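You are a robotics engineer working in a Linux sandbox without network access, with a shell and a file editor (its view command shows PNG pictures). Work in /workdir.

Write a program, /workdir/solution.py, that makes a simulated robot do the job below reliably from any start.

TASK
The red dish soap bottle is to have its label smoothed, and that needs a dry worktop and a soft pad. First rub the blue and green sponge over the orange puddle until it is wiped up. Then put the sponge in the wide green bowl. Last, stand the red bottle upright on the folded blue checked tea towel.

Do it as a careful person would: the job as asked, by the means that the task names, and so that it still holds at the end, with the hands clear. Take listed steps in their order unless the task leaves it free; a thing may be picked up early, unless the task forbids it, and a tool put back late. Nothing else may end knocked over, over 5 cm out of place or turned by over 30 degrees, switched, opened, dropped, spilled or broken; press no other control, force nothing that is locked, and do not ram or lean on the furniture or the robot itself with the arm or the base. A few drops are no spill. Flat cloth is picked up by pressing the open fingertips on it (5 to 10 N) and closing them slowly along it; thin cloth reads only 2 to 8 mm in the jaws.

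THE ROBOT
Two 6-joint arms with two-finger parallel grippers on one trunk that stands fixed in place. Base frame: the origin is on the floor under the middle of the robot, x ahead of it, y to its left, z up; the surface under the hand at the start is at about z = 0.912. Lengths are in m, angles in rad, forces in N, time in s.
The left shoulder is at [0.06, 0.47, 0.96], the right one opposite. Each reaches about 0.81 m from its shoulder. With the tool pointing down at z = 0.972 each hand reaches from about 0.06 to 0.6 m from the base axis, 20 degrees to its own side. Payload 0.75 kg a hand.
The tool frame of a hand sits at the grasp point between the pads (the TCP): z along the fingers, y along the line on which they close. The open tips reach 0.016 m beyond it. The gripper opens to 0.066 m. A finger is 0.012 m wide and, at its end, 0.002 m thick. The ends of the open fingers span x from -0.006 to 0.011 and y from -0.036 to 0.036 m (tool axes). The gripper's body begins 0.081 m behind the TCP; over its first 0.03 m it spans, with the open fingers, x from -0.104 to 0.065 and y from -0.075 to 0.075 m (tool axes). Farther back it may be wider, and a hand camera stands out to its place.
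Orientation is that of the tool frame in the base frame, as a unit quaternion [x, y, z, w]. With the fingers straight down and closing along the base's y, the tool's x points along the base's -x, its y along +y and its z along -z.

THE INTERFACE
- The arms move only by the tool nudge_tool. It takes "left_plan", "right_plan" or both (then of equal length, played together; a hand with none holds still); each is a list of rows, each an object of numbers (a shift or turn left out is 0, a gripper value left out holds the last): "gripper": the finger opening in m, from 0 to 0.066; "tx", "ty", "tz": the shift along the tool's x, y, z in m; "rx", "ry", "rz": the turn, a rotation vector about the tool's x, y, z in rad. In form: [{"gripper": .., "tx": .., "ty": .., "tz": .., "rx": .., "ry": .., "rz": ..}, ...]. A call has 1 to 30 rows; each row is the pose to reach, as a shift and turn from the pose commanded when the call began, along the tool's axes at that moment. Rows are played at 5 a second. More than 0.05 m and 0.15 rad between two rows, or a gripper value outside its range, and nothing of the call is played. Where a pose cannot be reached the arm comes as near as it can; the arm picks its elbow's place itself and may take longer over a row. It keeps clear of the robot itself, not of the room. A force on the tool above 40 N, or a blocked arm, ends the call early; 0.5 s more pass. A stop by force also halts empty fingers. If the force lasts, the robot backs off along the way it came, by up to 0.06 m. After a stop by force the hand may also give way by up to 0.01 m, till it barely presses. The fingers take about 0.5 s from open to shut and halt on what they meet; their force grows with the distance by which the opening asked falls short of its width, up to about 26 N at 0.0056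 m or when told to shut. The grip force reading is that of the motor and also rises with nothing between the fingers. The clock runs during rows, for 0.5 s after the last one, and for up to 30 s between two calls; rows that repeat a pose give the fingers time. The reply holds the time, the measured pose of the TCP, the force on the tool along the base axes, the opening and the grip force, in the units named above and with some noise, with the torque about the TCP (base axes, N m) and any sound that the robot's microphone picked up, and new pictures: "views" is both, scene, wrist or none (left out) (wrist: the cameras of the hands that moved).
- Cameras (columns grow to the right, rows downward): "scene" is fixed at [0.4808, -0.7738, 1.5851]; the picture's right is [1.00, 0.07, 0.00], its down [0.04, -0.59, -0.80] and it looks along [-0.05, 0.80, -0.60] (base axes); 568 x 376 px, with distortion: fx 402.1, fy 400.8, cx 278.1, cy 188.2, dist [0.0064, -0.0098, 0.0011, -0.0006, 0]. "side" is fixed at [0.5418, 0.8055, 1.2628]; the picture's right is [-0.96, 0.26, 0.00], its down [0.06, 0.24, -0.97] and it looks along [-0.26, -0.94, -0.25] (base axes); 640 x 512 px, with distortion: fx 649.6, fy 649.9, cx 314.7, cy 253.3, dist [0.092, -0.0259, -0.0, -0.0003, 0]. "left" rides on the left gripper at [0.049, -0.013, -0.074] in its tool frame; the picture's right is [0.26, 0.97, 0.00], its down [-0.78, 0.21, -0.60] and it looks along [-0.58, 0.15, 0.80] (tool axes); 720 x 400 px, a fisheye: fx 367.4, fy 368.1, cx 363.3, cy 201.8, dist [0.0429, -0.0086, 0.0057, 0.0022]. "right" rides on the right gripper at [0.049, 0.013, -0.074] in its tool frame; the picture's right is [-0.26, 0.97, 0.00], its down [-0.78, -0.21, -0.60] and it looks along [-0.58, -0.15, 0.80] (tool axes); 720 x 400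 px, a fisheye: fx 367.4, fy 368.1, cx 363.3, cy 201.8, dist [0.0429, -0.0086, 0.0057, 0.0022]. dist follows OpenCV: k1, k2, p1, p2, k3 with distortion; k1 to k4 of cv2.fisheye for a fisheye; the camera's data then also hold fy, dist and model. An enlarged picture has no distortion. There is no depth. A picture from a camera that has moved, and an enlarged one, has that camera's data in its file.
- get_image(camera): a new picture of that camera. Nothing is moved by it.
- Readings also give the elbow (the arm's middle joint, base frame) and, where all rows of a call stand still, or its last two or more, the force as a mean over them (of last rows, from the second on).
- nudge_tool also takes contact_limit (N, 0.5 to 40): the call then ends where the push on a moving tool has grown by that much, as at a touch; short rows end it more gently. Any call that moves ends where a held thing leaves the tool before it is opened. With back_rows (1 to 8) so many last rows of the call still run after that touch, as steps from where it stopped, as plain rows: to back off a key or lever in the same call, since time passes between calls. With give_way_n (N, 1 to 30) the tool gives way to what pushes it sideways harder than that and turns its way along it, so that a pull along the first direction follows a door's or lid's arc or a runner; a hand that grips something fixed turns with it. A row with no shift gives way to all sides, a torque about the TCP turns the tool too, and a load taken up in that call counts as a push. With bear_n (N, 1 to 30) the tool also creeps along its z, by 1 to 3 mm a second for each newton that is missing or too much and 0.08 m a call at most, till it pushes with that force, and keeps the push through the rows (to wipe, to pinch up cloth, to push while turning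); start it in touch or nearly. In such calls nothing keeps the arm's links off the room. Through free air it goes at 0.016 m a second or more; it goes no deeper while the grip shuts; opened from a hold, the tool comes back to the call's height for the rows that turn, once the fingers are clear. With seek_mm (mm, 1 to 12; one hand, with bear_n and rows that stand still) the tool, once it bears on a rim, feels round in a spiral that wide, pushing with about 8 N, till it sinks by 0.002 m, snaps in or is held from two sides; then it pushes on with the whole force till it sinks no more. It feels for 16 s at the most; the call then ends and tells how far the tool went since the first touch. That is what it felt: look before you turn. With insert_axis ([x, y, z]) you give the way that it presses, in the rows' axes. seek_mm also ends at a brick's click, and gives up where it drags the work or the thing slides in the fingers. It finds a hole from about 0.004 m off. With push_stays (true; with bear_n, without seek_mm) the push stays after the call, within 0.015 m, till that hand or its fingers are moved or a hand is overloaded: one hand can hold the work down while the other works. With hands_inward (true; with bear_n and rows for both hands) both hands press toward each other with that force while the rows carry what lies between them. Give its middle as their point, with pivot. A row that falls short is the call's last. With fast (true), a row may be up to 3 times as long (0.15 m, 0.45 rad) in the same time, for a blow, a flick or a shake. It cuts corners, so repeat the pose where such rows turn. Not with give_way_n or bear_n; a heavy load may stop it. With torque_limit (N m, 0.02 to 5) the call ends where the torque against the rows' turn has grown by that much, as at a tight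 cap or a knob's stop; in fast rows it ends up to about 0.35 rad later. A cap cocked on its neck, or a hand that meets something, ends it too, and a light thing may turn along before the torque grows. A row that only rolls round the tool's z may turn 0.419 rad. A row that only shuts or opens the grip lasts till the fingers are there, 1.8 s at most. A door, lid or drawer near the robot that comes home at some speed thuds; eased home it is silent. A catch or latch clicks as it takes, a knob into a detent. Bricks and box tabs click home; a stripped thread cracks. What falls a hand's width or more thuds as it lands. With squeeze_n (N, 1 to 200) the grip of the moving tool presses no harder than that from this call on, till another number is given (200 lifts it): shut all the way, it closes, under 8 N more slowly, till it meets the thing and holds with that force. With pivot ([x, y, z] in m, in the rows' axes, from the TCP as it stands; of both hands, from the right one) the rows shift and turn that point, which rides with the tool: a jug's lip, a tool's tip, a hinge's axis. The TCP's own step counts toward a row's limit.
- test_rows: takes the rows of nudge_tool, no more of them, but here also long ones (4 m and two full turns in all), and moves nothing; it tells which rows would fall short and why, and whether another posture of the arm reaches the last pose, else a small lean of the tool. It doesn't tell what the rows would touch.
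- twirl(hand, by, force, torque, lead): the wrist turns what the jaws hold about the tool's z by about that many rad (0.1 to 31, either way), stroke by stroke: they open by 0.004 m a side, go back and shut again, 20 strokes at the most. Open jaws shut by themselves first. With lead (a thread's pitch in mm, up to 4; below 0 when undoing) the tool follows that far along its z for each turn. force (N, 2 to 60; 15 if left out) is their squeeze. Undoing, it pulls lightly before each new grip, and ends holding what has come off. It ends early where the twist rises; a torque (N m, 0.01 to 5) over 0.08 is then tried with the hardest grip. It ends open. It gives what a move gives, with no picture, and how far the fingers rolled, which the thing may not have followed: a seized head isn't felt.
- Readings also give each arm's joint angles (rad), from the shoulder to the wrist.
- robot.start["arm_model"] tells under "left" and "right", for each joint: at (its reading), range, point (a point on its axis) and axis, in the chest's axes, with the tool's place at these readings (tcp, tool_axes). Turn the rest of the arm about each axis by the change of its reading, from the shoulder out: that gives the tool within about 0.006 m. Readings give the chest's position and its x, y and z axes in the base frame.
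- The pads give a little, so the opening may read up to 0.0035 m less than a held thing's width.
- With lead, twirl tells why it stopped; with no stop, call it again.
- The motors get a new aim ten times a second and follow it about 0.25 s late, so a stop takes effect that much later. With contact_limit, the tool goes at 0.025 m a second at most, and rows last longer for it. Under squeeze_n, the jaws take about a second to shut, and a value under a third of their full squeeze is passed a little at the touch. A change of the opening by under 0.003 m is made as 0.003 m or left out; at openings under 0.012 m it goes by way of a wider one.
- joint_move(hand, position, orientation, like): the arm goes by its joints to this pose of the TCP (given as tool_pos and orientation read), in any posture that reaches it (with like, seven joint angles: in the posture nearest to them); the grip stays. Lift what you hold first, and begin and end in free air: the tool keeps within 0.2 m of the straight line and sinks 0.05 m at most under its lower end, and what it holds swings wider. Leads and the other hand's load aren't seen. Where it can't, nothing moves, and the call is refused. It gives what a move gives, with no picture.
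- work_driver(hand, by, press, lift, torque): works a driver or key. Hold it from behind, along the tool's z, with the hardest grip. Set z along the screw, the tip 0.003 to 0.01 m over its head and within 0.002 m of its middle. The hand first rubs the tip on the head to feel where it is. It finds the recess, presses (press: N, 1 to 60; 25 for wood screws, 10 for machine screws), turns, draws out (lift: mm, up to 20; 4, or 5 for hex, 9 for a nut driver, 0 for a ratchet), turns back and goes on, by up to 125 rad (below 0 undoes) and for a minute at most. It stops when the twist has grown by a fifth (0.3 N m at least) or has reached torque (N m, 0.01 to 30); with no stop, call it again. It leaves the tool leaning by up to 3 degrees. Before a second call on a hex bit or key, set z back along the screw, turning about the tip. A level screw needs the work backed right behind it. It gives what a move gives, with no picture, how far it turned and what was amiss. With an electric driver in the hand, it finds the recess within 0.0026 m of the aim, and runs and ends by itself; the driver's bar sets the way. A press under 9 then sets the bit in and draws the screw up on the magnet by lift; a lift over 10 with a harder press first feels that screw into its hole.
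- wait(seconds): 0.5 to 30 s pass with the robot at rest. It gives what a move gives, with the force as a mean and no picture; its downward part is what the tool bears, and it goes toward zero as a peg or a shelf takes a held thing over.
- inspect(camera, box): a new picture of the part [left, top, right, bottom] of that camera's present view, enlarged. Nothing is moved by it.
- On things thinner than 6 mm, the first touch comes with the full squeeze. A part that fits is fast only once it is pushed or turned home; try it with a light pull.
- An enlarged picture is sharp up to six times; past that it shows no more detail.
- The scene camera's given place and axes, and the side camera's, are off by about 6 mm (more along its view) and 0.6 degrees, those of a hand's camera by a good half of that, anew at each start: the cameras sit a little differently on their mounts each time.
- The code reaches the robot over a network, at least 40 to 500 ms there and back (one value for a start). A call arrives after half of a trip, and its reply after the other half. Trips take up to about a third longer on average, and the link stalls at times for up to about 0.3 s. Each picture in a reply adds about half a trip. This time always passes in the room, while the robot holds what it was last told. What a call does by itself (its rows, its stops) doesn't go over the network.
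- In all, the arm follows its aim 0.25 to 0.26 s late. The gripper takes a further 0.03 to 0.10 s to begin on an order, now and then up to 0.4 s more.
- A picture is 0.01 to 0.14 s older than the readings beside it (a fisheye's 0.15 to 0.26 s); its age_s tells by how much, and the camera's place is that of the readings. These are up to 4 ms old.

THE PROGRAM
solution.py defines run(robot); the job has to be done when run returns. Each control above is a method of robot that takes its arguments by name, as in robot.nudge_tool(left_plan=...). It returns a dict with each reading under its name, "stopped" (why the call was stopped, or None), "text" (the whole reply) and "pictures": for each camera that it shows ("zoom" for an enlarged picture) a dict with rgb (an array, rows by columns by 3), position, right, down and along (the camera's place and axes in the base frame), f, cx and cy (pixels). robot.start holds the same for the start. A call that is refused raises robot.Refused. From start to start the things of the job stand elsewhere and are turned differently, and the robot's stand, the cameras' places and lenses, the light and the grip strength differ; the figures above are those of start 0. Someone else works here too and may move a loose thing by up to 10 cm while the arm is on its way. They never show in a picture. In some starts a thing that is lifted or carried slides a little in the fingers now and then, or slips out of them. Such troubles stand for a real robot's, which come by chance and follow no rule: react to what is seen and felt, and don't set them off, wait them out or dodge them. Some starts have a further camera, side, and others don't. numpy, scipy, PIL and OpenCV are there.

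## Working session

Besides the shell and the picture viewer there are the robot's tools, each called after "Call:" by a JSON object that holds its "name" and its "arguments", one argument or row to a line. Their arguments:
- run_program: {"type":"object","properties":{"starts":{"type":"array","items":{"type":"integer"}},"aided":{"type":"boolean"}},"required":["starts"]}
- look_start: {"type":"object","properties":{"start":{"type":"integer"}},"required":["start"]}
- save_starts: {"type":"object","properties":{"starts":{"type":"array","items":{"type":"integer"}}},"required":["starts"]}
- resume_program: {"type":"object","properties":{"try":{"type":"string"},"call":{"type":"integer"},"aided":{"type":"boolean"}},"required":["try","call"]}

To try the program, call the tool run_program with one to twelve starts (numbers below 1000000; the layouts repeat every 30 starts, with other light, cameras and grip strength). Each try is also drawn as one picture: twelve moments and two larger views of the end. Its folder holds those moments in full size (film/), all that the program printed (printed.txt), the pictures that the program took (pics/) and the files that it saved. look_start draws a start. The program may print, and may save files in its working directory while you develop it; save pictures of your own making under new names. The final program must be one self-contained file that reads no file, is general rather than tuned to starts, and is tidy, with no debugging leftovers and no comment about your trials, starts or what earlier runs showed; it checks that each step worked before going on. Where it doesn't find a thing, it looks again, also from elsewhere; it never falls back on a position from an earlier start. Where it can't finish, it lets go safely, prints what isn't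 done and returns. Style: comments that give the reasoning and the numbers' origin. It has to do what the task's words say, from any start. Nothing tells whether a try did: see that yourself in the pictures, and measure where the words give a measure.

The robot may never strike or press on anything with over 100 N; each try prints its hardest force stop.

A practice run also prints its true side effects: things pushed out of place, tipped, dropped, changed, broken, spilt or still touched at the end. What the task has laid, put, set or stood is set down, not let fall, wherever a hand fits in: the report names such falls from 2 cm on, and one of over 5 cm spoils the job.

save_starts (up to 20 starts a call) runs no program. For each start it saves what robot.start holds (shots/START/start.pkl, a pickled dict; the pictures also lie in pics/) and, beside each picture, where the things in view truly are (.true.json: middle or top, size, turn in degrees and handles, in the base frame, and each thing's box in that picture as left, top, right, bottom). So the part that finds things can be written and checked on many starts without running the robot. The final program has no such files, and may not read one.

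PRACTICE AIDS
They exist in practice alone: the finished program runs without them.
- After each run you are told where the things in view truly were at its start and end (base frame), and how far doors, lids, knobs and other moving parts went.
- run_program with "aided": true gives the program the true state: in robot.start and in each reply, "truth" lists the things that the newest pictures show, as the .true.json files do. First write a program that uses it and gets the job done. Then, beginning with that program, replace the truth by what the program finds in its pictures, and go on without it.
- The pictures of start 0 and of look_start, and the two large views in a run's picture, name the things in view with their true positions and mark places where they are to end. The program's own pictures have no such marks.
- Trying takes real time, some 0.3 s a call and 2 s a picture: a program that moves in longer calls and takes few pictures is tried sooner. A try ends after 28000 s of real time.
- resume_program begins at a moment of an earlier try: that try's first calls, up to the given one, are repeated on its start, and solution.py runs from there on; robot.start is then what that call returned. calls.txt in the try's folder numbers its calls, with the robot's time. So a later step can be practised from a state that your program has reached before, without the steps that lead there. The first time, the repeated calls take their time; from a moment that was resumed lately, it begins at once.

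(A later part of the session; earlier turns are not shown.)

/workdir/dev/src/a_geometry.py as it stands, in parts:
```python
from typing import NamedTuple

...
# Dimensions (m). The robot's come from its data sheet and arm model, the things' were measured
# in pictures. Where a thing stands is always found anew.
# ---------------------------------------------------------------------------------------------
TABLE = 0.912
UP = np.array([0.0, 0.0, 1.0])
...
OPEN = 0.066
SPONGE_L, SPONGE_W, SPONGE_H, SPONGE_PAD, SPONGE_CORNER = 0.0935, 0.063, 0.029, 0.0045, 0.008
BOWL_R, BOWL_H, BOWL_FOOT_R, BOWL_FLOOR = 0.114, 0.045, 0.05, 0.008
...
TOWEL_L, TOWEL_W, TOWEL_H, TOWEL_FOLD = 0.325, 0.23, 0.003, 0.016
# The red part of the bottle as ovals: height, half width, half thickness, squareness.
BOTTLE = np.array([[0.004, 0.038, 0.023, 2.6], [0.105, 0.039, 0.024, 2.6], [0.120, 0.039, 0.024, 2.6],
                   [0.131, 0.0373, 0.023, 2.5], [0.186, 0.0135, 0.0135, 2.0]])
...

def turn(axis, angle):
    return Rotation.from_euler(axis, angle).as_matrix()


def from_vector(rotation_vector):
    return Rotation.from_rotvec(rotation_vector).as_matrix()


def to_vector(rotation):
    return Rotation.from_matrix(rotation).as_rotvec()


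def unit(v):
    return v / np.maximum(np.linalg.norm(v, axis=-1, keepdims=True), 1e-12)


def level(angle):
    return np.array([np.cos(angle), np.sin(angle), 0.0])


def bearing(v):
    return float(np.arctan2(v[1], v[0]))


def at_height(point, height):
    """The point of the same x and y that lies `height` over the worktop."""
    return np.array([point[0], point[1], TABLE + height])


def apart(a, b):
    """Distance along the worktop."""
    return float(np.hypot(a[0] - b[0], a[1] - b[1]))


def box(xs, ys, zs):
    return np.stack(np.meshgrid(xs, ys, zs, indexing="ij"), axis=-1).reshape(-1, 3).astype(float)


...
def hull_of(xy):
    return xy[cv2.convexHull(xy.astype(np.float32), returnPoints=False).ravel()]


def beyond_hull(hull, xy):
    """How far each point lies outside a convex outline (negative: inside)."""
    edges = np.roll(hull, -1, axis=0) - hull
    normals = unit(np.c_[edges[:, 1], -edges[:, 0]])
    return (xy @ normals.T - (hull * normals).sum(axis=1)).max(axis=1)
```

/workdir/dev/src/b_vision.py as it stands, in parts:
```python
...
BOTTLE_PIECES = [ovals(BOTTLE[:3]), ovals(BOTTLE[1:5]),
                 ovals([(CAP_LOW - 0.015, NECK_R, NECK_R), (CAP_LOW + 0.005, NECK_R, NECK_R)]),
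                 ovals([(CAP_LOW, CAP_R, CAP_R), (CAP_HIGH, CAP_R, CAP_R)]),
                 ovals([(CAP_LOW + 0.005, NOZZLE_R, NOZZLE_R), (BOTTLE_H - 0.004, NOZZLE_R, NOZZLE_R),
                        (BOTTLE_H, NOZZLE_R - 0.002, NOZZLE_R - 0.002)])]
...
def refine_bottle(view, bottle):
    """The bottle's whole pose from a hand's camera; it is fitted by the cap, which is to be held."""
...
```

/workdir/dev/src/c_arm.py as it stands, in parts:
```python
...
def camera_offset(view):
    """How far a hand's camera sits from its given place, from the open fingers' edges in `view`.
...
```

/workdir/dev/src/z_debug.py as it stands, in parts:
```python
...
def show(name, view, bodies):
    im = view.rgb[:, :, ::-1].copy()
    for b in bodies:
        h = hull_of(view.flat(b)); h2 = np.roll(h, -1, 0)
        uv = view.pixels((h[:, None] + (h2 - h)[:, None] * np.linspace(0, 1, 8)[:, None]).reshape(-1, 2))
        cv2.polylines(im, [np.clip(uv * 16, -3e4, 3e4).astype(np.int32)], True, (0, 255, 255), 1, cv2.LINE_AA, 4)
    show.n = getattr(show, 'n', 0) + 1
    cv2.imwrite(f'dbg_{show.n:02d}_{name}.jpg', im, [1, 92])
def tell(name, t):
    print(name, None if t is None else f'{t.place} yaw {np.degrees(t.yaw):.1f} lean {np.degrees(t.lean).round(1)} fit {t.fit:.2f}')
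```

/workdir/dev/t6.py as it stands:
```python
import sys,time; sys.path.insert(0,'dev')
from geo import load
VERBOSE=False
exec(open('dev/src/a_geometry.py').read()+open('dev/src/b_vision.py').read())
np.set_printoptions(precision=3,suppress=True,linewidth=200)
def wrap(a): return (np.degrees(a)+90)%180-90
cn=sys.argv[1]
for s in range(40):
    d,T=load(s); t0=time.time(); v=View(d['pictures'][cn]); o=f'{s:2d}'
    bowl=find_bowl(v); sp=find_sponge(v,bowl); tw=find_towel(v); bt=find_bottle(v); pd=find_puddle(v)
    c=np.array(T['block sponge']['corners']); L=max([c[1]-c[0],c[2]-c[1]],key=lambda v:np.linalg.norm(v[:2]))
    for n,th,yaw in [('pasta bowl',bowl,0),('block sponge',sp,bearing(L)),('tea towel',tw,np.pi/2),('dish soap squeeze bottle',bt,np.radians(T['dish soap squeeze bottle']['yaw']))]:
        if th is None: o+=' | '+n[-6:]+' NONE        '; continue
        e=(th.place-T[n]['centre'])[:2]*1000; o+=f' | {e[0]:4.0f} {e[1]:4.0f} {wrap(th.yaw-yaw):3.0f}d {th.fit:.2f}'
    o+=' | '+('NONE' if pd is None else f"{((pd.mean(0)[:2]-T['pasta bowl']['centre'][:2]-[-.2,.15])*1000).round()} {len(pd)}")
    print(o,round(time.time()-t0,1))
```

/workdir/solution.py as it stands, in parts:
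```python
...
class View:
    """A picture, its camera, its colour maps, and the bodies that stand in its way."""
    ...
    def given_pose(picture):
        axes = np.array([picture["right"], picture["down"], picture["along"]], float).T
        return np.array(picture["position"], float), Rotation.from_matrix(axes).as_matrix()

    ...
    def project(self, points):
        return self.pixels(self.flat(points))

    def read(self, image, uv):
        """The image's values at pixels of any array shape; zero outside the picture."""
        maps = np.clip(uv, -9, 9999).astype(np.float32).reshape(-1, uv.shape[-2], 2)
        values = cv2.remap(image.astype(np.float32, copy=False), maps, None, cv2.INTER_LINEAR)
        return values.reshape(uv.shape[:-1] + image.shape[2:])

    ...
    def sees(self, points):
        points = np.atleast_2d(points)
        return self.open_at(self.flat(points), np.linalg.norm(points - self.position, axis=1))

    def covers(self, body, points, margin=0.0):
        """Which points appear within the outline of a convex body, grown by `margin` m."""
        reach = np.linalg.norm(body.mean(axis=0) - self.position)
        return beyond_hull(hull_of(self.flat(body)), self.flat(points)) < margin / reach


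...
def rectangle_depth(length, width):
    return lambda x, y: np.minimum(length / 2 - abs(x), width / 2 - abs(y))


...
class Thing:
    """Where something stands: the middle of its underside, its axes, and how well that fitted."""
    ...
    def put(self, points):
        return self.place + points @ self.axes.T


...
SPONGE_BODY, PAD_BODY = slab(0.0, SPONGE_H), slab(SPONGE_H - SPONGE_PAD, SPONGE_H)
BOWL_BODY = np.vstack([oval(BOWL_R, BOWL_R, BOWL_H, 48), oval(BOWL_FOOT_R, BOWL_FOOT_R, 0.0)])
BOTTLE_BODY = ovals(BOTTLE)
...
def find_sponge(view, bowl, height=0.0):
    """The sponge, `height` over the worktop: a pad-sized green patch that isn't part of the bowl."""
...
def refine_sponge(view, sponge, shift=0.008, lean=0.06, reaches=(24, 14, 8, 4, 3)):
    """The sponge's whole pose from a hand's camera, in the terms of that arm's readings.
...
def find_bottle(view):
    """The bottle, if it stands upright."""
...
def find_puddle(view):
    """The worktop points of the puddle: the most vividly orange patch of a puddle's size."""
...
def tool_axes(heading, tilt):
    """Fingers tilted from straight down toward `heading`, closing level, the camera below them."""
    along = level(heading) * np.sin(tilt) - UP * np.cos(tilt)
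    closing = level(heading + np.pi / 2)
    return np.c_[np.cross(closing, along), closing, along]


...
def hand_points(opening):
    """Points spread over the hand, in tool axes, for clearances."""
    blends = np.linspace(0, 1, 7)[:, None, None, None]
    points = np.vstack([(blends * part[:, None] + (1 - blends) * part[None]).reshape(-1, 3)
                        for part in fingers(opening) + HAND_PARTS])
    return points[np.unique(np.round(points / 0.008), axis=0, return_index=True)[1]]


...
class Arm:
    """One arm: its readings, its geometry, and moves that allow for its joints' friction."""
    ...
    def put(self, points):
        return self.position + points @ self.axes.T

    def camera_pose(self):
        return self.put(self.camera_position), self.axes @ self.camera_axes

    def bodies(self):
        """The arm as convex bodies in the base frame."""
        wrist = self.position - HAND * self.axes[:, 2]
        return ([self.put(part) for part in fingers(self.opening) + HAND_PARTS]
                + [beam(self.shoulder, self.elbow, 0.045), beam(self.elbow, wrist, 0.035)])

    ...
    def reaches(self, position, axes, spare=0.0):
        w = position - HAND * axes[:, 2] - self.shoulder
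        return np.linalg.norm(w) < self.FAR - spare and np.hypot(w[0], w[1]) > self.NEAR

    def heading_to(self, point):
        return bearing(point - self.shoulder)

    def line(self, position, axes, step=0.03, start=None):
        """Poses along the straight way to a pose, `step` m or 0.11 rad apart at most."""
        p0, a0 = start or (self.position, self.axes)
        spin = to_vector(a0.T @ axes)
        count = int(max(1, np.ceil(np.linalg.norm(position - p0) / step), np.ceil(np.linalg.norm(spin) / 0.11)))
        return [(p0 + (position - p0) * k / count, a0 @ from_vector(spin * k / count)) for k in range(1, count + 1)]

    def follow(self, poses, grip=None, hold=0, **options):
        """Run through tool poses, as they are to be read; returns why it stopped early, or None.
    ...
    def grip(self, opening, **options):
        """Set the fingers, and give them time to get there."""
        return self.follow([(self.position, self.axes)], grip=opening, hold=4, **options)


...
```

View /workdir/dev/b.png

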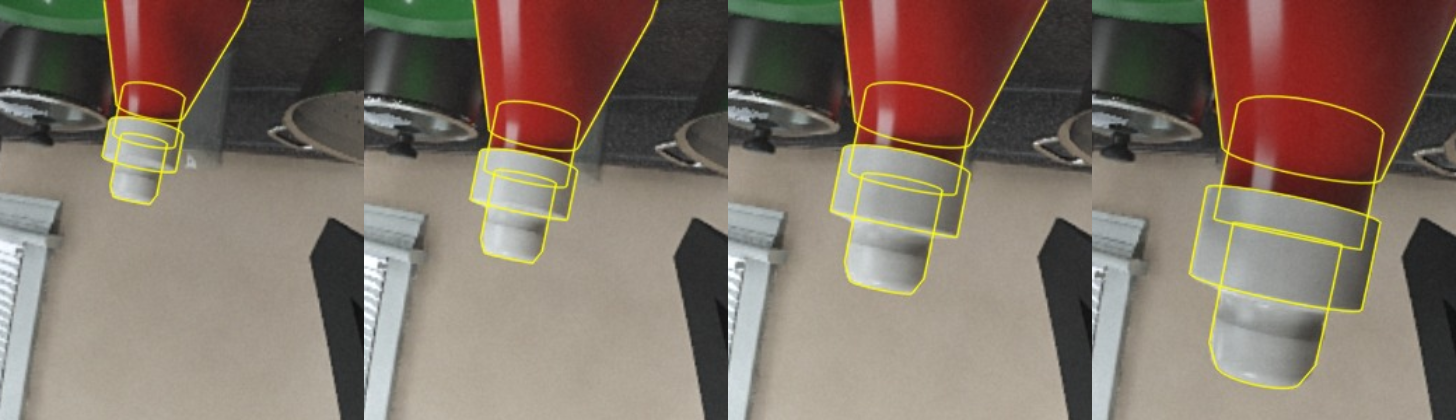

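```bash
cd /workdir && python3 - <<'E'
p='dev/src/a_geometry.py'; s=open(p).read()
a=s.index('BOTTLE = np.array'); b=s.index('def turn')
s=s[:a]+'''BOTTLE = np.array([[0.004, 0.038, 0.023, 2.6], [0.107, 0.039, 0.024, 2.6], [0.122, 0.039, 0.024, 2.6],
                   [0.133, 0.0376, 0.023, 2.5], [0.1876, 0.014, 0.014, 2.0]])
NECK_R, CAP_R, NOZZLE_R, CAP_LOW, CAP_HIGH, BOTTLE_H = 0.0128, 0.0151, 0.0095, 0.195, 0.210, 0.225


'''+s[b:]
open(p,'w').write(s)
E
cat > dev/src/d_task.py <<'E'


# ---------------------------------------------------------------------------------------------
# Room to move
# ---------------------------------------------------------------------------------------------
OPEN_HAND = hand_points(OPEN)


def cylinder_gap(points, place, radius, height):
    side = np.linalg.norm(points[..., :2] - place[:2], axis=-1) - radius
    above = points[..., 2] - TABLE - height
    return np.where((side > 0) & (above > 0), np.hypot(side, above), np.maximum(side, above)).min(axis=-1)


def bowl_gap(points, bowl):
    return cylinder_gap(points, bowl.place, BOWL_R, BOWL_H)


def bottle_gap(points, bottle):
    """The bottle counts as round and as wide as its broad side, however it is turned."""
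    radius = np.interp(points[..., 2] - TABLE, BOTTLE[:, 0], BOTTLE[:, 1])
    return cylinder_gap(points, bottle.place, np.maximum(radius, CAP_R), BOTTLE_H)


def towel_depth(towel, points):
    """How far points lie inside the towel's outline."""
    local = (points - towel.place) @ towel.axes
    return rectangle_depth(TOWEL_L, TOWEL_W)(local[..., 0], local[..., 1])


def placed(points, poses):
    """Points given in tool axes, at each of the poses."""
    return np.array([position + points @ axes.T for position, axes in poses])


# ---------------------------------------------------------------------------------------------
# The job
# ---------------------------------------------------------------------------------------------
class Setback(Exception):
    """A step went wrong in a way that looking afresh and beginning it again may mend."""


class Job:
    # Leaning the fingers forward lengthens the reach and takes the hand's mount away from the
    # bottle. Much more would bring the camera, which is under them, down on the bowl's rim.
    SPONGE_TILT = np.radians(28)
    # The TCP's height over the sponge's underside: the fingertips end 14 mm over the worktop.
    SPONGE_HOLD = 0.027
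    # The sponge is soft: 2 cm of squeeze give about 5 N, ample for its weight and the rubbing.
    SPONGE_GRIP = 0.042
    CAP_HOLD = (CAP_LOW + CAP_HIGH) / 2
    # Loads travel low, so that a slip is no great fall. The bottle has to pass the towel's fold.
    SPONGE_LIFT, BOTTLE_LIFT = 0.018, TOWEL_FOLD + 0.017

    def __init__(self, robot):
        self.robot = robot
        self.arms = {side: Arm(robot, side) for side in ("left", "right")}
        self.left, self.right = self.arms["left"], self.arms["right"]
        self.fixed = [name for name in ("scene", "side") if name in robot.start["pictures"]]
        # By how much each camera's given place has to be shifted to agree with the right hand.
        self.shift = {}
        self.bowl = self.bottle = self.puddle = None
        # Which arm holds something, what it is, and its points in tool axes.
        self.holder = self.held = self.load = None
        self.wiped = False

    # ----- Looking -----------------------------------------------------------------------------
    def view(self, camera, past_bottle=True):
        """A new picture, with the arms, what they hold and the bottle marked as in its way."""
        picture = self.robot.get_image(camera=camera)["pictures"][camera]
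        own = self.arms.get(camera)
        position, axes = own.camera_pose() if own else View.given_pose(picture)
        view = View(picture, (position + self.shift.get(camera, 0.0), axes))
        for arm in self.arms.values():
            view.screens += arm.bodies()[:2] if arm is own else arm.bodies()
        if self.held == "sponge" or (self.held and past_bottle):
            view.screens.append(self.holder.put(self.load))
        if self.bottle and past_bottle and self.held != "bottle":
            view.screens.append(self.bottle.put(BOTTLE_BODY))
        return view

    def free_arms(self):
        return [arm for arm in self.arms.values() if arm is not self.holder]

    def locate(self, name, finder, sure):
        """Find a thing with the fixed cameras, else with the free hands, else from other places.

        The first sighting whose fit reaches `sure` is taken, or else the best one.
        """
        best = None
        for swing in (None, 0.0, -0.45, 0.45):
            if swing is not None:
                for arm in self.free_arms():
                    self.stand_back(arm, swing)
            for camera in self.fixed + [arm.side for arm in self.free_arms()]:
                view = self.view(camera, past_bottle=name != "bottle")
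                thing = finder(view)
                tell(f'{name} by {camera}', thing)  #D
                if thing and thing.fit >= sure:
                    return thing
                if thing and (best is None or thing.fit > best.fit):
                    best = thing
            if best and (swing is not None or best.fit > 0.7 * sure):
                return best
        raise Setback(f"the {name} is nowhere to be seen")

    def locate_bottle(self):
        self.bottle = self.locate("bottle", find_bottle, 0.55)

    def locate_bowl(self):
        self.bowl = self.locate("bowl", find_bowl, 0.7)

    def locate_towel(self):
        return self.locate("towel", find_towel, 0.55)

    # ----- Moving ------------------------------------------------------------------------------
    def gaps(self, arm, poses, ignore=()):
        """How near the hand and its load come to the bowl and the bottle, at each pose."""
        points = placed(np.vstack([OPEN_HAND, self.load]) if arm is self.holder else OPEN_HAND, poses)
        gaps = np.ones(len(poses))
        if self.bowl and "bowl" not in ignore:
            gaps = np.minimum(gaps, bowl_gap(points, self.bowl))
        if self.bottle and "bottle" not in ignore and not (self.held == "bottle" and arm is self.holder):
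            gaps = np.minimum(gaps, bottle_gap(points, self.bottle))
        return gaps

    def drive(self, arm, poses, **options):
        """Run through poses; a stop by force and a lost load are setbacks."""
        for _ in range(4):
            why = arm.follow(poses, **options)
            if arm is self.holder and not self.still_held():
                name, self.holder, self.held = self.held, None, None
                raise Setback(f"the {name} slipped out of the fingers")
            if why is None:
                return
            if "left the tool" not in why:
                raise Setback(f"the {arm.side} arm was stopped ({why})")
            # The load only shifted: go on from the nearest pose.
            poses = poses[int(np.argmin([np.linalg.norm(p - arm.position) for p, _ in poses])):]
        raise Setback(f"the {arm.side} arm keeps stopping")

    def move(self, arm, position, axes=None, step=0.025, within=None):
        """Go straight to a pose and come to rest; correct a miss of more than `within` m."""
        axes = arm.axes if axes is None else axes
        for _ in range(3):
            self.drive(arm, arm.line(position, axes, step), hold=2)
            if within is None or np.linalg.norm(arm.position - position) < within:
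                return

    def travel(self, arm, position, axes, step=0.03, within=None):
        """Go to a pose by the lowest way that keeps 3 cm from bowl and bottle."""
        start, goal = (arm.position, arm.axes), (position, axes)
        halfway = arm.axes @ from_vector(to_vector(arm.axes.T @ axes) / 2)
        middle = (arm.position + position) / 2
        routes = [[goal]]
        routes += [[(middle - back * level(arm.heading_to(middle)), halfway), goal] for back in (0.05, 0.1, 0.15)]
        for height in np.maximum(max(arm.position[2], position[2]) - TABLE, [0.0, 0.1, 0.2, 0.28]):
            routes.append([(at_height(arm.position, height), arm.axes), (at_height(position, height), axes), goal])
        wanted = min(0.03, self.gaps(arm, [start, goal]).min() - 0.003)
        best, most = None, -np.inf
        for route in routes:
            poses = [pose for a, b in zip([start] + route, route) for pose in arm.line(*b, step, start=a)]
            gap = self.gaps(arm, poses).min() - (not all(arm.reaches(*pose, spare=-0.007) for pose in poses))
            if gap > most:
                best, most = poses, gap
            if gap >= wanted:
                break
        print(f'  travel {arm.side} route {routes.index(route) if False else len(route)} gap {most:.3f} wanted {wanted:.3f}')  #D
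        self.drive(arm, best, hold=2)
        if within and np.linalg.norm(arm.position - position) > within:
            self.move(arm, position, axes, within=within)

    def stand_back(self, arm, swing=0.0):
        """Out of the way and above the bottle, with the hand's camera on the shared worktop."""
        heading = arm.heading_to(np.array([0.5, 0.0, TABLE])) + swing
        position, axes = at_height(arm.shoulder + 0.3 * level(heading), 0.25), tool_axes(heading, 0.15)
        if np.linalg.norm(arm.position - position) > 0.015:
            self.travel(arm, position, axes, step=0.04)

    def press(self, arm, poses, force, **options):
        """Run through poses while the hand creeps down till it bears with `force` N."""
        self.drive(arm, poses, bear_n=force, insert_axis=[float(v) for v in -UP @ arm.axes], **options)

    def set_down(self, arm, force, height):
        """Lower the load till it bears; `height` is where the TCP is expected to be then."""
        for _ in range(3):
            before = arm.position[2]
            self.press(arm, [(arm.position, arm.axes)], force, hold=9)
            if arm.position[2] < TABLE + height + 0.005 or before - arm.position[2] < 0.003:
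                return

    def still_held(self):
        """Empty fingers close up and go slack."""
        if self.held == "bottle":
            return self.holder.opening > 1.4 * NECK_R
        return self.holder.squeeze > 2.0

    def release(self, arm):
        """Open, and draw the fingers straight back from what they held."""
        self.holder = self.held = None
        arm.grip(OPEN, squeeze_n=200)
        way = unit(-arm.axes[:, 2] + 0.2 * UP)
        self.move(arm, arm.position + 0.07 * way, step=0.012)

    def recover(self):
        """After a setback: put down what is held, and get both hands out of the way."""
        if self.holder:
            self.set_down(self.holder, 4, self.SPONGE_HOLD if self.held == "sponge" else self.CAP_HOLD)
        for arm in self.arms.values():
            if arm is self.holder or arm.opening < OPEN - 0.004:
                self.release(arm)
        for arm in self.arms.values():
            self.stand_back(arm)

    def attempt(self, step, tries=6):
        for k in range(tries):
            try:
                if k:
                    self.recover()
                return step()
            except (Setback, self.robot.Refused) as error:
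                print(f"Setback: {error}.")
        raise Setback(f"{tries} attempts failed")

    # ----- The survey --------------------------------------------------------------------------
    def survey(self):
        """Find the puddle, and make it the landmark by which the cameras agree with the hand.

        From afar a camera is wrong by up to 4 cm; the hand's, from close by, by under 1 cm.
        """
        for arm in self.arms.values():
            self.stand_back(arm)
        self.shift = {}
        self.locate_bottle()
        self.locate_bowl()
        rough = self.locate("puddle", find_puddle, 0.9)
        sightings = {camera: find_puddle(self.view(camera)) for camera in self.fixed}
        heading = self.right.heading_to(rough.place)
        for back, height in ((0.075, 0.11), (0.11, 0.17)):
            self.travel(self.right, at_height(rough.place, height) - back * level(heading), tool_axes(heading, self.SPONGE_TILT))
            view = self.view("right")
            self.puddle = find_puddle(view)
            tell('puddle close', self.puddle); show('puddle', view, [self.puddle.points] if self.puddle else [])  #D
            if self.puddle and self.puddle.fit > 0.9 and apart(self.puddle.place, rough.place) < 0.08:
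                break
        else:
            self.puddle = rough
        for camera, seen in sightings.items():
            if seen and seen.fit > 0.9 and apart(seen.place, self.puddle.place) < 0.08:
                self.shift[camera] = self.puddle.place - seen.place
        print('shift', self.shift)  #D
        self.stand_back(self.right)

    # ----- The sponge --------------------------------------------------------------------------
    def sponge_pose(self, sponge, grasp, back):
        """The hand's pose `back` m short of a grasp; farther out it keeps the sponge in view."""
        flip, tilt, roll, along = grasp
        axes = sponge.axes @ turn("z", flip) @ turn("x", roll) @ tool_axes(0.0, tilt)
        point = np.array([along - 0.3 * max(0.0, back - 0.032), 0.0, self.SPONGE_HOLD])
        return sponge.put(turn("z", flip) @ point) - back * axes[:, 2], axes

    def choose_grasp(self, sponge):
        """Across the sponge's middle if there is room; beside the bowl, leaning or off centre."""
        best, least = None, np.inf
        for grasp in itertools.product((0.0, np.pi), self.SPONGE_TILT + np.radians([0, -12, 8]),
                                       np.radians([0, -7, 7, -14, 14]), (0.0, -0.012, 0.012)):
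            flip, tilt, roll, along = grasp
            poses = [self.sponge_pose(sponge, grasp, back) for back in (0.12, 0.06, 0.03, 0.0)]
            if not all(self.right.reaches(*pose) for pose in poses):
                continue
            off_line = abs(bearing(level(sponge.yaw + flip - self.right.heading_to(sponge.place))))
            crowded = max(0.0, 0.008 - self.gaps(self.right, poses, ["bottle"]).min())
            crowded += 2 * max(0.0, 0.02 - self.gaps(self.right, poses, ["bowl"]).min())
            # In units of 1 mm too little room: a right angle at the wrist counts as 1.2 mm,
            # 7 degrees of roll or 12 mm off centre as about 2 mm.
            cost = 1000 * crowded + 0.5 * off_line ** 2 + 10 * abs(tilt - self.SPONGE_TILT) + 16 * abs(roll) + 160 * abs(along)
            if cost < least:
                best, least = grasp, cost
        if best is None:
            raise Setback("the sponge is out of reach")
        print('grasp', np.degrees(best[:3]), best[3], least)  #D
        return best

    def pick_sponge(self):
        """Steer the open fingers round the sponge by the hand's camera: the play is 1.5 mm a side."""
        arm = self.right
        self.locate_bottle()
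        self.locate_bowl()
        sponge = self.locate("sponge", lambda view: find_sponge(view, self.bowl), 0.7)
        grasp = self.choose_grasp(sponge)
        self.travel(arm, *self.sponge_pose(sponge, grasp, 0.12))
        view = self.view(arm.side)
        guesses = [sponge, find_sponge(view, self.bowl)]
        sponge = max((refine_sponge(view, guess) for guess in guesses if guess), key=lambda thing: thing.fit)
        tell('sponge first', sponge); show('sponge', view, [sponge.put(PAD_BODY), sponge.put(SPONGE_BODY)])  #D
        if sponge.fit < 0.6:
            raise Setback("the sponge isn't where it was")
        grasp = self.choose_grasp(sponge)
        if np.linalg.norm(self.sponge_pose(sponge, grasp, 0.12)[0] - arm.position) > 0.025:
            self.travel(arm, *self.sponge_pose(sponge, grasp, 0.12))
        # The fingertips are level with the sponge's top 16 mm short of the grasp, the lower
        # corner of a leaning finger a little sooner.
        for back in (0.075, 0.048, 0.034, 0.034, 0.034, 0.034):
            self.move(arm, *self.sponge_pose(sponge, grasp, back), step=0.015)
            view = self.view(arm.side)
            sponge = refine_sponge(view, sponge)
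            position, axes = self.sponge_pose(sponge, grasp, back)
            miss = (position - arm.position) @ axes
            tell(f'sponge {back} miss {(miss * 1000).round(1)}', sponge); show('sponge', view, [sponge.put(PAD_BODY), sponge.put(SPONGE_BODY)])  #D
            if sponge.fit < 0.55:
                raise Setback("the sponge isn't where it was")
            if back < 0.04 and abs(miss[1]) < 0.001 and np.linalg.norm(miss) < 0.004:
                break
        self.move(arm, *self.sponge_pose(sponge, grasp, 0.0), step=0.008)
        view = self.view(arm.side)
        inside = refine_sponge(view, sponge)
        tell('sponge in', inside); show('sponge', view, [inside.put(PAD_BODY), inside.put(SPONGE_BODY)])  #D
        if inside.fit < 0.4 or np.linalg.norm(inside.place - sponge.place) > 0.012:
            raise Setback("the fingers didn't come round the sponge")
        arm.grip(self.SPONGE_GRIP)
        self.holder, self.held = arm, "sponge"
        self.load = (inside.put(SPONGE_BODY) - arm.position) @ arm.axes
        self.sponge_tilt = float(np.arccos(-arm.axes[2, 2]))
        self.sponge_height = arm.position[2] - TABLE
        self.move(arm, arm.position + self.SPONGE_LIFT * UP, step=0.009, within=0.005)

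    def wiping_lanes(self, dirt):
        """The hand's axes and a path on which the sponge passes over all of `dirt`, both ways."""
        arm, middle = self.right, dirt.mean(axis=0)
        steps = np.arange(-0.09, 0.091, 0.0075)
        best = None
        for swing in np.radians([0, -20, 20, -40, 40, -60, 60]):
            heading = arm.heading_to(middle) + swing
            frame, axes = turn("z", heading), tool_axes(heading, self.sponge_tilt)
            grid = at_height(middle, self.sponge_height - 0.004) + box(steps, steps, [0.0]) @ frame.T
            free = grid[(self.gaps(arm, [(point, axes) for point in grid]) > 0.018) & [arm.reaches(p, axes) for p in grid]]
            if not len(free):
                continue
            # The sponge presses hardest near the fingers: count dirt that they can't get close to.
            offsets = abs((dirt[:, None] - free[None]) @ frame)[..., :2] / [SPONGE_L / 2, SPONGE_W / 2]
            cost = np.maximum(offsets.max(axis=2).min(axis=1) - 0.3, 0).mean() + 0.02 * abs(swing)
            if best is None or cost < best[0]:
                best = cost, frame, axes, free
            if cost < 0.02:
                break
        if best is None:
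            raise Setback("there is no room to wipe")
        _, frame, axes, free = best
        local = (dirt - middle) @ frame
        low, high = local.min(axis=0)[:2], local.max(axis=0)[:2]
        corners = []
        for way in (0, 1):
            # Strokes overshoot by 1.5 cm; lanes are 2 cm apart, a third of the sponge's width.
            lanes = np.linspace(low[1 - way], high[1 - way], int(np.ceil((high - low)[1 - way] / 0.025)) + 1)
            ends = [low[way] - 0.015, high[way] + 0.015]
            for k, lane in enumerate(lanes):
                corners += [np.roll([end, lane], way) for end in (ends[::-1] if k % 2 else ends)]
        path = np.vstack([np.linspace(a, b, int(np.linalg.norm(b - a) / 0.015) + 2)[:-1] for a, b in zip(corners, corners[1:])] + corners[-1:])
        path = at_height(middle, free[0, 2] - TABLE) + path @ frame[:, :2].T
        # Points that come too near the bottle or the bowl give way to the nearest free ones.
        distances = np.linalg.norm(path[:, None] - free[None], axis=2)
        print('lanes', np.degrees(bearing(frame[:, 0])), best[0], len(path), distances.min(axis=1).max())  #D
        return axes, np.where(distances.min(axis=1, keepdims=True) > 0.0055, free[distances.argmin(axis=1)], path)

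    def rub(self, dirt):
        arm = self.right
        axes, path = self.wiping_lanes(dirt)
        self.travel(arm, at_height(path[0], self.sponge_height + self.SPONGE_LIFT), axes, step=0.02, within=0.008)
        self.set_down(arm, 3, self.sponge_height)
        for part in np.array_split(path, int(np.ceil(len(path) / 30))):
            start = arm.position
            way = arm.line(np.r_[part[0, :2], start[2]], axes, 0.015)[:-1][:30 - len(part)]
            self.press(arm, way + [(np.r_[point[:2], start[2]], axes) for point in part], 3)
            self.view('left'); self.view('right')  #D
        self.move(arm, at_height(arm.position, self.sponge_height + self.SPONGE_LIFT), axes, step=0.01, within=0.006)

    def dirt_left(self):
        """What is left of the puddle: the worktop points near it that are still orange."""
        arm = self.right
        heading = arm.heading_to(self.puddle.place)
        aside = at_height(self.puddle.place, self.sponge_height + self.SPONGE_LIFT) - 0.13 * level(heading)
        self.travel(arm, aside, tool_axes(heading, self.sponge_tilt), step=0.02, within=0.008)
        steps = np.arange(-0.1, 0.101, 0.002)
        points = self.puddle.place + box(steps, steps, [0.0])
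        # Smears may lie a sponge's half width beyond the puddle.
        beyond = beyond_hull(hull_of(self.puddle.points[:, :2]), points[:, :2])
        seen, dirty = np.zeros(len(points), bool), np.zeros(len(points), bool)
        for swing in (0.0, -0.3, 0.3):
            self.stand_back(self.left, swing)
            for camera in self.fixed + ["left"]:
                view = self.view(camera)
                clear = view.sees(points) & (beyond < 0.04)
                for body in (self.bottle.put(BOTTLE_BODY), self.bowl.put(BOWL_BODY), arm.put(self.load)):
                    clear &= ~view.covers(body, points, 0.012)
                orange = view.read(view.orange, view.project(points).reshape(len(steps), -1, 2)) > 0.5
                orange = cv2.morphologyEx(orange.astype(np.uint8), cv2.MORPH_OPEN, np.ones((3, 3), np.uint8)).ravel() > 0
                seen, dirty = seen | clear, dirty | (orange & clear)
                print('dirt', camera, clear[beyond < 0].mean(), (orange & clear).sum()); show('dirt', view, [self.puddle.points])  #D
            if seen[beyond < 0].mean() > 0.97:
                break
        # What no camera could see counts as still wet.
        return points[dirty | (~seen & (beyond < -0.005))]

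    def wipe(self):
        if self.held != "sponge":
            self.pick_sponge()
        dirt = self.puddle.points
        for _ in range(5):
            self.locate_bottle()
            self.locate_bowl()
            self.rub(dirt)
            dirt = self.dirt_left()
            if not len(dirt):
                return
        raise Setback("some of the puddle is still there")

    def sponge_in_bowl(self):
        """Whether the sponge's blue sides show in the bowl's well."""
        steps = np.arange(-0.06, 0.061, 0.002)
        points = at_height(self.bowl.place, 0.025) + box(steps, steps, [0.0])
        for camera in ["right"] + self.fixed:
            view = self.view(camera)
            blue = view.read(view.blue, view.project(points)[None])[0] * view.sees(points)
            print('blue in bowl', camera, blue.sum() * 0.002 ** 2); show('inbowl', view, [points])  #D
            # A fifth of the sponge's short side.
            if blue.sum() * 0.002 ** 2 > 0.2 * SPONGE_W * SPONGE_H:
                return True
        return False

    def bowl_pose(self, lift):
        """The hand's pose with the sponge `lift` m over the bowl's floor, as central as it reaches."""
        arm = self.right
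        heading = arm.heading_to(self.bowl.place)
        for short, more in sorted(itertools.product(np.arange(0, 0.041, 0.005), np.radians(np.arange(0, 21, 2))),
                                  key=lambda option: option[0] / 0.005 + option[1] / np.radians(3)):
            position = at_height(self.bowl.place, self.sponge_height + BOWL_FLOOR) - short * level(heading)
            axes = tool_axes(heading, self.sponge_tilt + more)
            if arm.reaches(position + 0.03 * UP, axes):
                return position + lift * UP, axes
        raise Setback("the bowl is out of reach")

    def stow_sponge(self):
        arm = self.right
        self.locate_bowl()
        if self.held != "sponge":
            if self.sponge_in_bowl():
                return
            self.pick_sponge()
        self.locate_bottle()
        # The sponge passes the rim with 1.5 cm to spare, and rises only just before it.
        over = BOWL_H - BOWL_FLOOR + 0.015
        for _ in range(3):
            aimed = self.bowl
            position, axes = self.bowl_pose(over)
            way = level(arm.heading_to(position))
            if apart(arm.position, aimed.place) > BOWL_R:
                before = at_height(aimed.place, self.sponge_height + self.SPONGE_LIFT) - (BOWL_R + 0.075) * way
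                self.travel(arm, before, axes, step=0.02)
                self.locate_bowl()
                if apart(aimed.place, self.bowl.place) > 0.015:
                    continue
                self.move(arm, np.r_[before[:2], position[2]], axes, step=0.015, within=0.006)
            self.move(arm, position - 0.02 * way, axes, step=0.015)
            self.locate_bowl()
            if apart(aimed.place, self.bowl.place) < 0.015:
                break
        self.move(arm, *self.bowl_pose(0.012), step=0.012, within=0.008)
        self.set_down(arm, 2, self.sponge_height + BOWL_FLOOR)
        self.release(arm)
        self.locate_bowl()
        if not self.sponge_in_bowl():
            raise Setback("the sponge isn't in the bowl")
        self.stand_back(arm)

    # ----- The bottle --------------------------------------------------------------------------
    def cap_tilt(self, arm, *places):
        """The steepest fingers with which an arm holds the cap at all the places, or None.

        Pointing down it doesn't reach so high; with level fingers its wrist would be straight,
        where it can't turn sideways.
        """
        for tilt in np.radians(np.arange(56, 73, 2)):
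            if all(arm.reaches(at_height(place, self.CAP_HOLD + self.BOTTLE_LIFT), tool_axes(arm.heading_to(place), tilt), 0.006)
                   for place in places):
                return tilt
        return None

    def plan_carry(self, towel):
        """Which arm takes the bottle, and whither: to the towel, or to where the other one can."""
        start = self.bottle.place
        for arm in self.arms.values():
            if self.cap_tilt(arm, start, towel.place) is not None:
                return arm, towel.place
        # Between bottle, towel and puddle there is worktop, and nothing on it but the bowl.
        shares = np.array([(a, b, 10 - a - b) for a in range(11) for b in range(11 - a)]) / 10
        places = shares @ np.array([start, towel.place, self.puddle.place])
        places = [at_height(place, 0) for place in sorted(places, key=lambda place: apart(place, start))
                  if towel_depth(towel, place) < -0.07 and apart(place, self.bowl.place) > BOWL_R + 0.065]
        for first, second in ((self.right, self.left), (self.left, self.right)):
            for place in places:
                inward = place + 0.025 * level(second.heading_to(place))
                if self.cap_tilt(first, start, place) is not None and self.cap_tilt(second, inward, towel.place) is not None:
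                    return first, place
        raise Setback("the bottle is out of reach")

    def cap_pose(self, arm, bottle, tilt, back):
        """The hand's pose `back` m short of the cap, square to the bottle."""
        lean = from_vector([*bottle.lean, 0.0])
        heading = arm.heading_to(bottle.put(self.CAP_HOLD * UP))
        # The cap is taken 3 mm deeper than the TCP, well clear of the fingers' ends.
        return bottle.put(self.CAP_HOLD * UP) + (0.003 - back) * level(heading), lean @ tool_axes(heading, tilt)

    def pick_bottle(self, arm, goal):
        """Take the bottle by its cap: that is round, and the bottle hangs upright from it."""
        bottle = self.bottle
        tilt = self.cap_tilt(arm, bottle.place, goal)
        self.travel(arm, *self.cap_pose(arm, bottle, tilt, 0.14))
        view = self.view(arm.side, past_bottle=False)
        near = find_bottle(view, np.linspace(-0.02, 0.02, 5))
        bottle = max((refine_bottle(view, guess) for guess in (bottle, near) if guess), key=lambda thing: thing.fit)
        tell('bottle near', near); tell('bottle first', bottle); show('bottle', view, [bottle.put(p) for p in BOTTLE_PIECES])  #D
        if bottle.fit < 0.5 or apart(bottle.put(CAP_LOW * UP), self.bottle.place) > 0.05:
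            raise Setback("the bottle isn't where it was")
        for back in (0.08, 0.04, 0.0, 0.0, 0.0, 0.0):
            tilt = self.cap_tilt(arm, bottle.put(CAP_LOW * UP)) or np.radians(72) if not arm.reaches(*self.cap_pose(arm, bottle, tilt, 0.0)) else tilt
            self.move(arm, *self.cap_pose(arm, bottle, tilt, back), step=0.015)
            view = self.view(arm.side, past_bottle=False)
            bottle = refine_bottle(view, bottle)
            position, axes = self.cap_pose(arm, bottle, tilt, back)
            miss = position - arm.position
            tell(f'bottle {back} miss {(miss * 1000).round(1)}', bottle); show('bottle', view, [bottle.put(p) for p in BOTTLE_PIECES])  #D
            if bottle.fit < 0.45:
                raise Setback("the bottle isn't where it was")
            if back == 0 and max(abs(miss @ axes[:, 1]), abs(miss[2])) < 0.002 and np.linalg.norm(miss) < 0.005:
                break
        arm.grip(0.0, squeeze_n=200)
        if not 1.6 * CAP_R < arm.opening < 2.6 * CAP_R:
            raise Setback("the fingers missed the cap")
        self.holder, self.held = arm, "bottle"
        self.load = (bottle.put(BOTTLE_BODY) - arm.position) @ arm.axes
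        self.bottle = Thing(at_height(arm.position, 0), bottle.yaw)

    def carry_bottle(self, arm, goal, height, axes):
        """Carry the bottle round the bowl in short legs: under its weight the hand tends to sag.

        `axes` are the hand's for a heading of zero. It keeps pointing away from the shoulder.
        """
        start = at_height(arm.position, height)
        count = int(np.ceil(apart(start, goal) / 0.07))
        for share in [min(1.0, 0.015 / max(apart(start, goal), 1e-3)), *np.arange(1, count + 1) / count]:
            point = start + (at_height(goal, height) - start) * share
            outward = at_height(point, 0) - self.bowl.place
            point += unit(outward) * max(0.0, min(BOWL_R + 0.06, apart(start, self.bowl.place)) - np.linalg.norm(outward))
            self.move(arm, point, turn("z", arm.heading_to(point)) @ axes, step=0.014)
            if abs(arm.position[2] - point[2]) > 0.005:
                self.move(arm, point, turn("z", arm.heading_to(point)) @ axes, step=0.014)

    def bottle_on_towel(self, towel):
        """Whether the bottle stands in the towel's middle part, its foot 3 cm or more from any edge."""
        return towel_depth(towel, self.bottle.place) > BOTTLE[0, 1] + 0.03

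    def stand_bottle(self):
        for _ in range(4):
            self.locate_bottle()
            towel = self.locate_towel()
            if self.bottle_on_towel(towel):
                return
            self.locate_bowl()
            arm, goal = self.plan_carry(towel)
            last = goal is towel.place
            self.pick_bottle(arm, goal)
            height, axes = arm.position[2] - TABLE, turn("z", -arm.heading_to(arm.position)) @ arm.axes
            self.move(arm, arm.position + self.BOTTLE_LIFT * UP, step=0.008, within=0.005)
            for _ in range(3):
                self.carry_bottle(arm, goal, height + self.BOTTLE_LIFT, axes)
                if not last:
                    break
                # The towel may have been moved meanwhile.
                goal = self.locate_towel().place
                if apart(goal, arm.position) < 0.035:
                    break
            self.move(arm, at_height(arm.position, height + 0.013), step=0.007)
            self.set_down(arm, 5, height + TOWEL_H)
            self.bottle = Thing(at_height(arm.position, 0))
            self.release(arm)
            self.stand_back(arm)
        raise Setback("the bottle doesn't stand on the towel")


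def run(robot):
    job = Job(robot)
    steps = [("finding the puddle", job.survey), ("wiping up the puddle", job.wipe),
             ("putting the sponge in the bowl", job.stow_sponge), ("standing the bottle on the towel", job.stand_bottle)]
    for k, (name, step) in enumerate(steps):
        print('=====', name)  #D
        try:
            job.attempt(step)
        except Setback as error:
            try:
                job.recover()
            except (Setback, robot.Refused) as further:
                print(f"The hands couldn't be cleared: {further}.")
            print(f"Not done ({error}): " + "; ".join(left for left, _ in steps[max(k, 1):]) + ".")
            return
    print("Done: the puddle is wiped up, the sponge is in the bowl, and the bottle stands on the towel.")
E
sed -i 's/^from typing import NamedTuple/import itertools\nfrom typing import NamedTuple/' dev/src/a_geometry.py
cat > dev/build.sh <<'E'
#!/bin/bash
# build.sh [final]: join the sources; "final" drops the debug lines.
cd /workdir
if [ "$1" = final ]; then cat dev/src/[a-d]_*.py | grep -v '#D$' > solution.py
else cat dev/src/[a-d]_*.py dev/src/z_debug.py > solution.py; fi
python3 -m py_compile solution.py && rm -rf __pycache__ && wc -l solution.py
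E
chmod +x dev/build.sh; dev/build.sh; python3 dev/t6.py scene 2>&1 | tail -3
```

```text
1283 solution.py
    o+=' | '+('NONE' if pd is None else f"{((pd.mean(0)[:2]-T['pasta bowl']['centre'][:2]-[-.2,.15])*1000).round()} {len(pd)}")
                                             ^^^^^^^
AttributeError: 'Thing' object has no attribute 'mean'. Did you mean: 'lean'?
```

```bash
cd /workdir && wc -l dev/src/* && sed -i 's/pd.mean(0)/pd.place/; s/{len(pd)}/{len(pd.points)} {pd.fit:.2f}/' dev/t6.py && python3 - <<'E'
s=open('/workdir/dev/t6.py').read()
s=s.replace("open('dev/src/b_vision.py').read())","open('dev/src/b_vision.py').read()+open('dev/src/c_arm.py').read()+'\\ndef camera_offset(v): return 0')")
s=s.replace("o=f'{s:2d}'","o=f'{s:2d}'\n    class R: start=d\n    v.screens=Arm(R,'left').bodies()+Arm(R,'right').bodies()")
open('/workdir/dev/t6.py','w').write(s)
E
python3 dev/t6.py scene
```

```text
   88 dev/src/a_geometry.py
  389 dev/src/b_vision.py
  182 dev/src/c_arm.py
  605 dev/src/d_task.py
   19 dev/src/z_debug.py
 1283 total
 0 |   -2   -7   0d 1.00 |   -3   -6   0d 1.00 |   -4    6  -6d 0.20 |   -3   -7  -2d 0.79 | [-3. -6.] 297 1.00 0.7
 1 |    6  -11   0d 1.00 |    3  -13  -1d 1.00 |    6  -14  -6d 0.70 |    4   -9  -0d 0.71 | [-6.  2.] 136 1.00 0.6
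 2 |    0    6   0d 1.00 |   -6    6  -0d 1.00 |    0   28  -6d 0.61 |   -3   11  -2d 0.75 | [-3. 11.] 294 1.00 0.6
 3 |    6   -9   0d 1.00 |    5   -6  -0d 1.00 |   12   -8  -6d 0.63 |    7  -12   2d 0.78 | [  9. -10.] 277 1.00 0.6
 4 |   -2    5   0d 1.00 |   -8    9  -1d 1.00 |    2   26  -6d 0.46 |   -3    8  -1d 0.83 | [-4. 10.] 293 1.00 0.6
 5 |   19    3   0d 0.80 |   14   -1  -1d 1.00 |   16    0  -6d 0.89 |   13    2   0d 0.86 | [34. 10.] 68 1.00 0.7
 6 |  -13    5   0d 1.00 |  -15    7   0d 1.00 |  -16   26  -6d 0.74 |  -15    9   1d 0.75 | [-15.   8.] 301 1.00 0.6
 7 |    6    7   0d 1.00 |    3    8  -1d 1.00 |    8   24  -6d 0.64 |    5   10  10d 0.77 | [6. 8.] 292 1.00 0.6
 8 |   16    4   0d 1.00 |   15    6  -1d 1.00 |   20   28  -6d 0.68 |   16    5   2d 0.92 | [17.  4.] 292 1.00 0.6
 9 |   -2    8   0d 1.00 |   -0    8  -1d 1.00 |   -6    0   0d 0.71 |   -3    5  -8d 0.40 | [-0.  6.] 274 1.00 0.6
10 |   -3   17   0d 1.00 |   -5   21   0d 1.00 |    0   38  -6d 0.37 |   -3   20  -1d 0.76 | [-3. 22.] 290 1.00 0.6
11 |    6  -24   0d 0.84 |   -0  -24  -1d 0.98 |    8  -20  -6d 0.69 |    5  -17   4d 0.74 | [  2. -15.] 290 1.00 0.6
12 |    3    1   0d 1.00 |    6    4  -1d 1.00 |   18   -2   0d 0.42 |    4   -1   0d 0.85 | [7. 3.] 292 1.00 0.6
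13 |   11   -7   0d 1.00 |   13   -8   1d 1.00 |   14   -6  -6d 0.69 |    9  -12  -2d 0.72 | [ 15. -10.] 283 1.00 0.7
14 |    2  -12   0d 1.00 |    1  -11   0d 1.00 |    6  -10  -6d 0.80 |    1  -13   1d 0.71 | [  3. -11.] 289 1.00 0.6
15 |   -2   -6   0d 1.00 |   -1   -2  -0d 1.00 |   -6   -6  -6d 0.72 |   -1  -14 -42d 0.87 | [-0. -6.] 288 1.00 0.6
16 |    8    5   0d 1.00 |    8    5   0d 1.00 |   14   14  -6d 0.76 |    9    3   0d 0.76 | [10.  5.] 288 1.00 0.6
17 |    8   17   0d 1.00 |   11   16   1d 1.00 |    4    4   0d 0.65 |    9   13  -2d 0.72 | [ 55. -70.] 54 1.00 0.6
18 |  -18   29   0d 0.82 |  -12   21   1d 1.00 |  -12   12  -6d 0.89 |  -18   23 -13d 0.70 | [-12.  21.] 266 1.00 0.6
19 |   10   -6   0d 0.94 |    7  -12  -1d 0.99 |    4  -12   0d 0.66 |    6   -4   1d 0.76 | [ 7. -7.] 272 1.00 0.6
20 |    9  -13   0d 0.73 |    0  -17  -0d 1.00 |    2  -14   0d 0.67 |    3   -8  -3d 0.83 | [ 3. -8.] 286 1.00 0.6
21 |    0    9   0d 1.00 |    1    9   0d 1.00 |    4   20  -6d 0.68 |    0    9  -1d 0.82 | [ 1. 11.] 297 1.00 0.6
22 |   15  -10   0d 1.00 |   17  -10   1d 1.00 |   24  -10  -6d 0.63 |   14  -14   4d 0.76 | [ 19. -13.] 267 1.00 0.7
23 |    0    6   0d 1.00 |   -1   13  -1d 1.00 |  -36   36 -12d 0.47 |    2    8  -1d 0.64 | [ 1. 12.] 283 1.00 0.7
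24 |    3   -4   0d 1.00 |    2   -4  -0d 1.00 |   10    2  -6d 0.74 |    3   -2  -0d 0.70 | [ 5. -0.] 240 1.00 0.6
25 |   -8   14   0d 1.00 |   -5   15   0d 1.00 |   -6    6  -6d 0.83 |   -9   11  46d 0.75 | [-5. 15.] 285 1.00 0.6
26 |   -7   -6   0d 0.89 |  -11  -12   1d 0.99 |   -4  -10  -6d 0.67 |   -7   -4  -0d 0.87 | [-9. -4.] 290 1.00 0.7
27 |    3   -8   0d 0.84 |   -2   -9   0d 0.96 |    6  -10  -6d 0.66 |   -1   -4   1d 0.88 | [ 1. -3.] 264 1.00 0.6
28 |   -4  -12   0d 1.00 |   -6  -10  -0d 1.00 |    0   -2  -6d 0.74 |   -3  -11   1d 0.69 | [ -3. -10.] 287 1.00 0.6
29 |    7   37   0d 0.75 |   15   31   1d 0.94 |   10    8   0d 0.82 |   12   31  30d 0.67 | [14. 23.] 240 1.00 0.6
30 |   -4    2   0d 1.00 |   -6    4   0d 1.00 |  -44   70  84d 0.50 |   -4    2   4d 0.82 | [-3.  4.] 302 1.00 0.6
31 |   -8    3   0d 1.00 |   -9    5  -1d 1.00 |    2    6  -6d 0.84 |   -4    2  -7d 0.79 | [-7.  5.] 229 1.00 0.6
32 |   14  -21   0d 0.81 |   10  -21  -0d 1.00 |    8  -20   0d 0.69 |    8  -14  -1d 0.74 | [ 12. -15.] 285 1.00 0.6
33 |   15  -11   0d 0.81 |   12  -12   1d 1.00 |   16  -12  -6d 0.69 |   13   -9  -4d 0.69 | [14. -5.] 290 1.00 0.7
34 |   10    5   0d 0.97 |    6   10  -0d 1.00 |   18    6  -6d 0.60 |   13   15   2d 0.76 | [10. 12.] 314 1.00 0.6
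35 |   -2   -1   0d 1.00 |   -5   -4   1d 1.00 |   -4   -8   0d 0.67 |   -2    0   6d 0.80 | [-3. -0.] 289 1.00 0.6
36 |   12  -13   0d 0.88 |    8  -16   1d 0.95 |    4  -18   0d 0.69 |    7   -9  -3d 0.84 | [  9. -13.] 271 1.00 0.6
37 |    5    3   0d 1.00 |    3    2   1d 1.00 |    4   20  -6d 0.72 |    2    4  -7d 0.83 | [3. 3.] 274 1.00 0.6
38 |    5    5   0d 1.00 |    1    5   1d 1.00 |    0   24  -6d 0.65 |    0    8  -3d 0.83 | [1. 7.] 299 1.00 0.6
39 |  -11    4   0d 1.00 |   -9    3   0d 1.00 |  -14    0  -6d 0.75 |  -13    1   8d 0.77 | [ -5. -22.] 116 0.73 0.7
```

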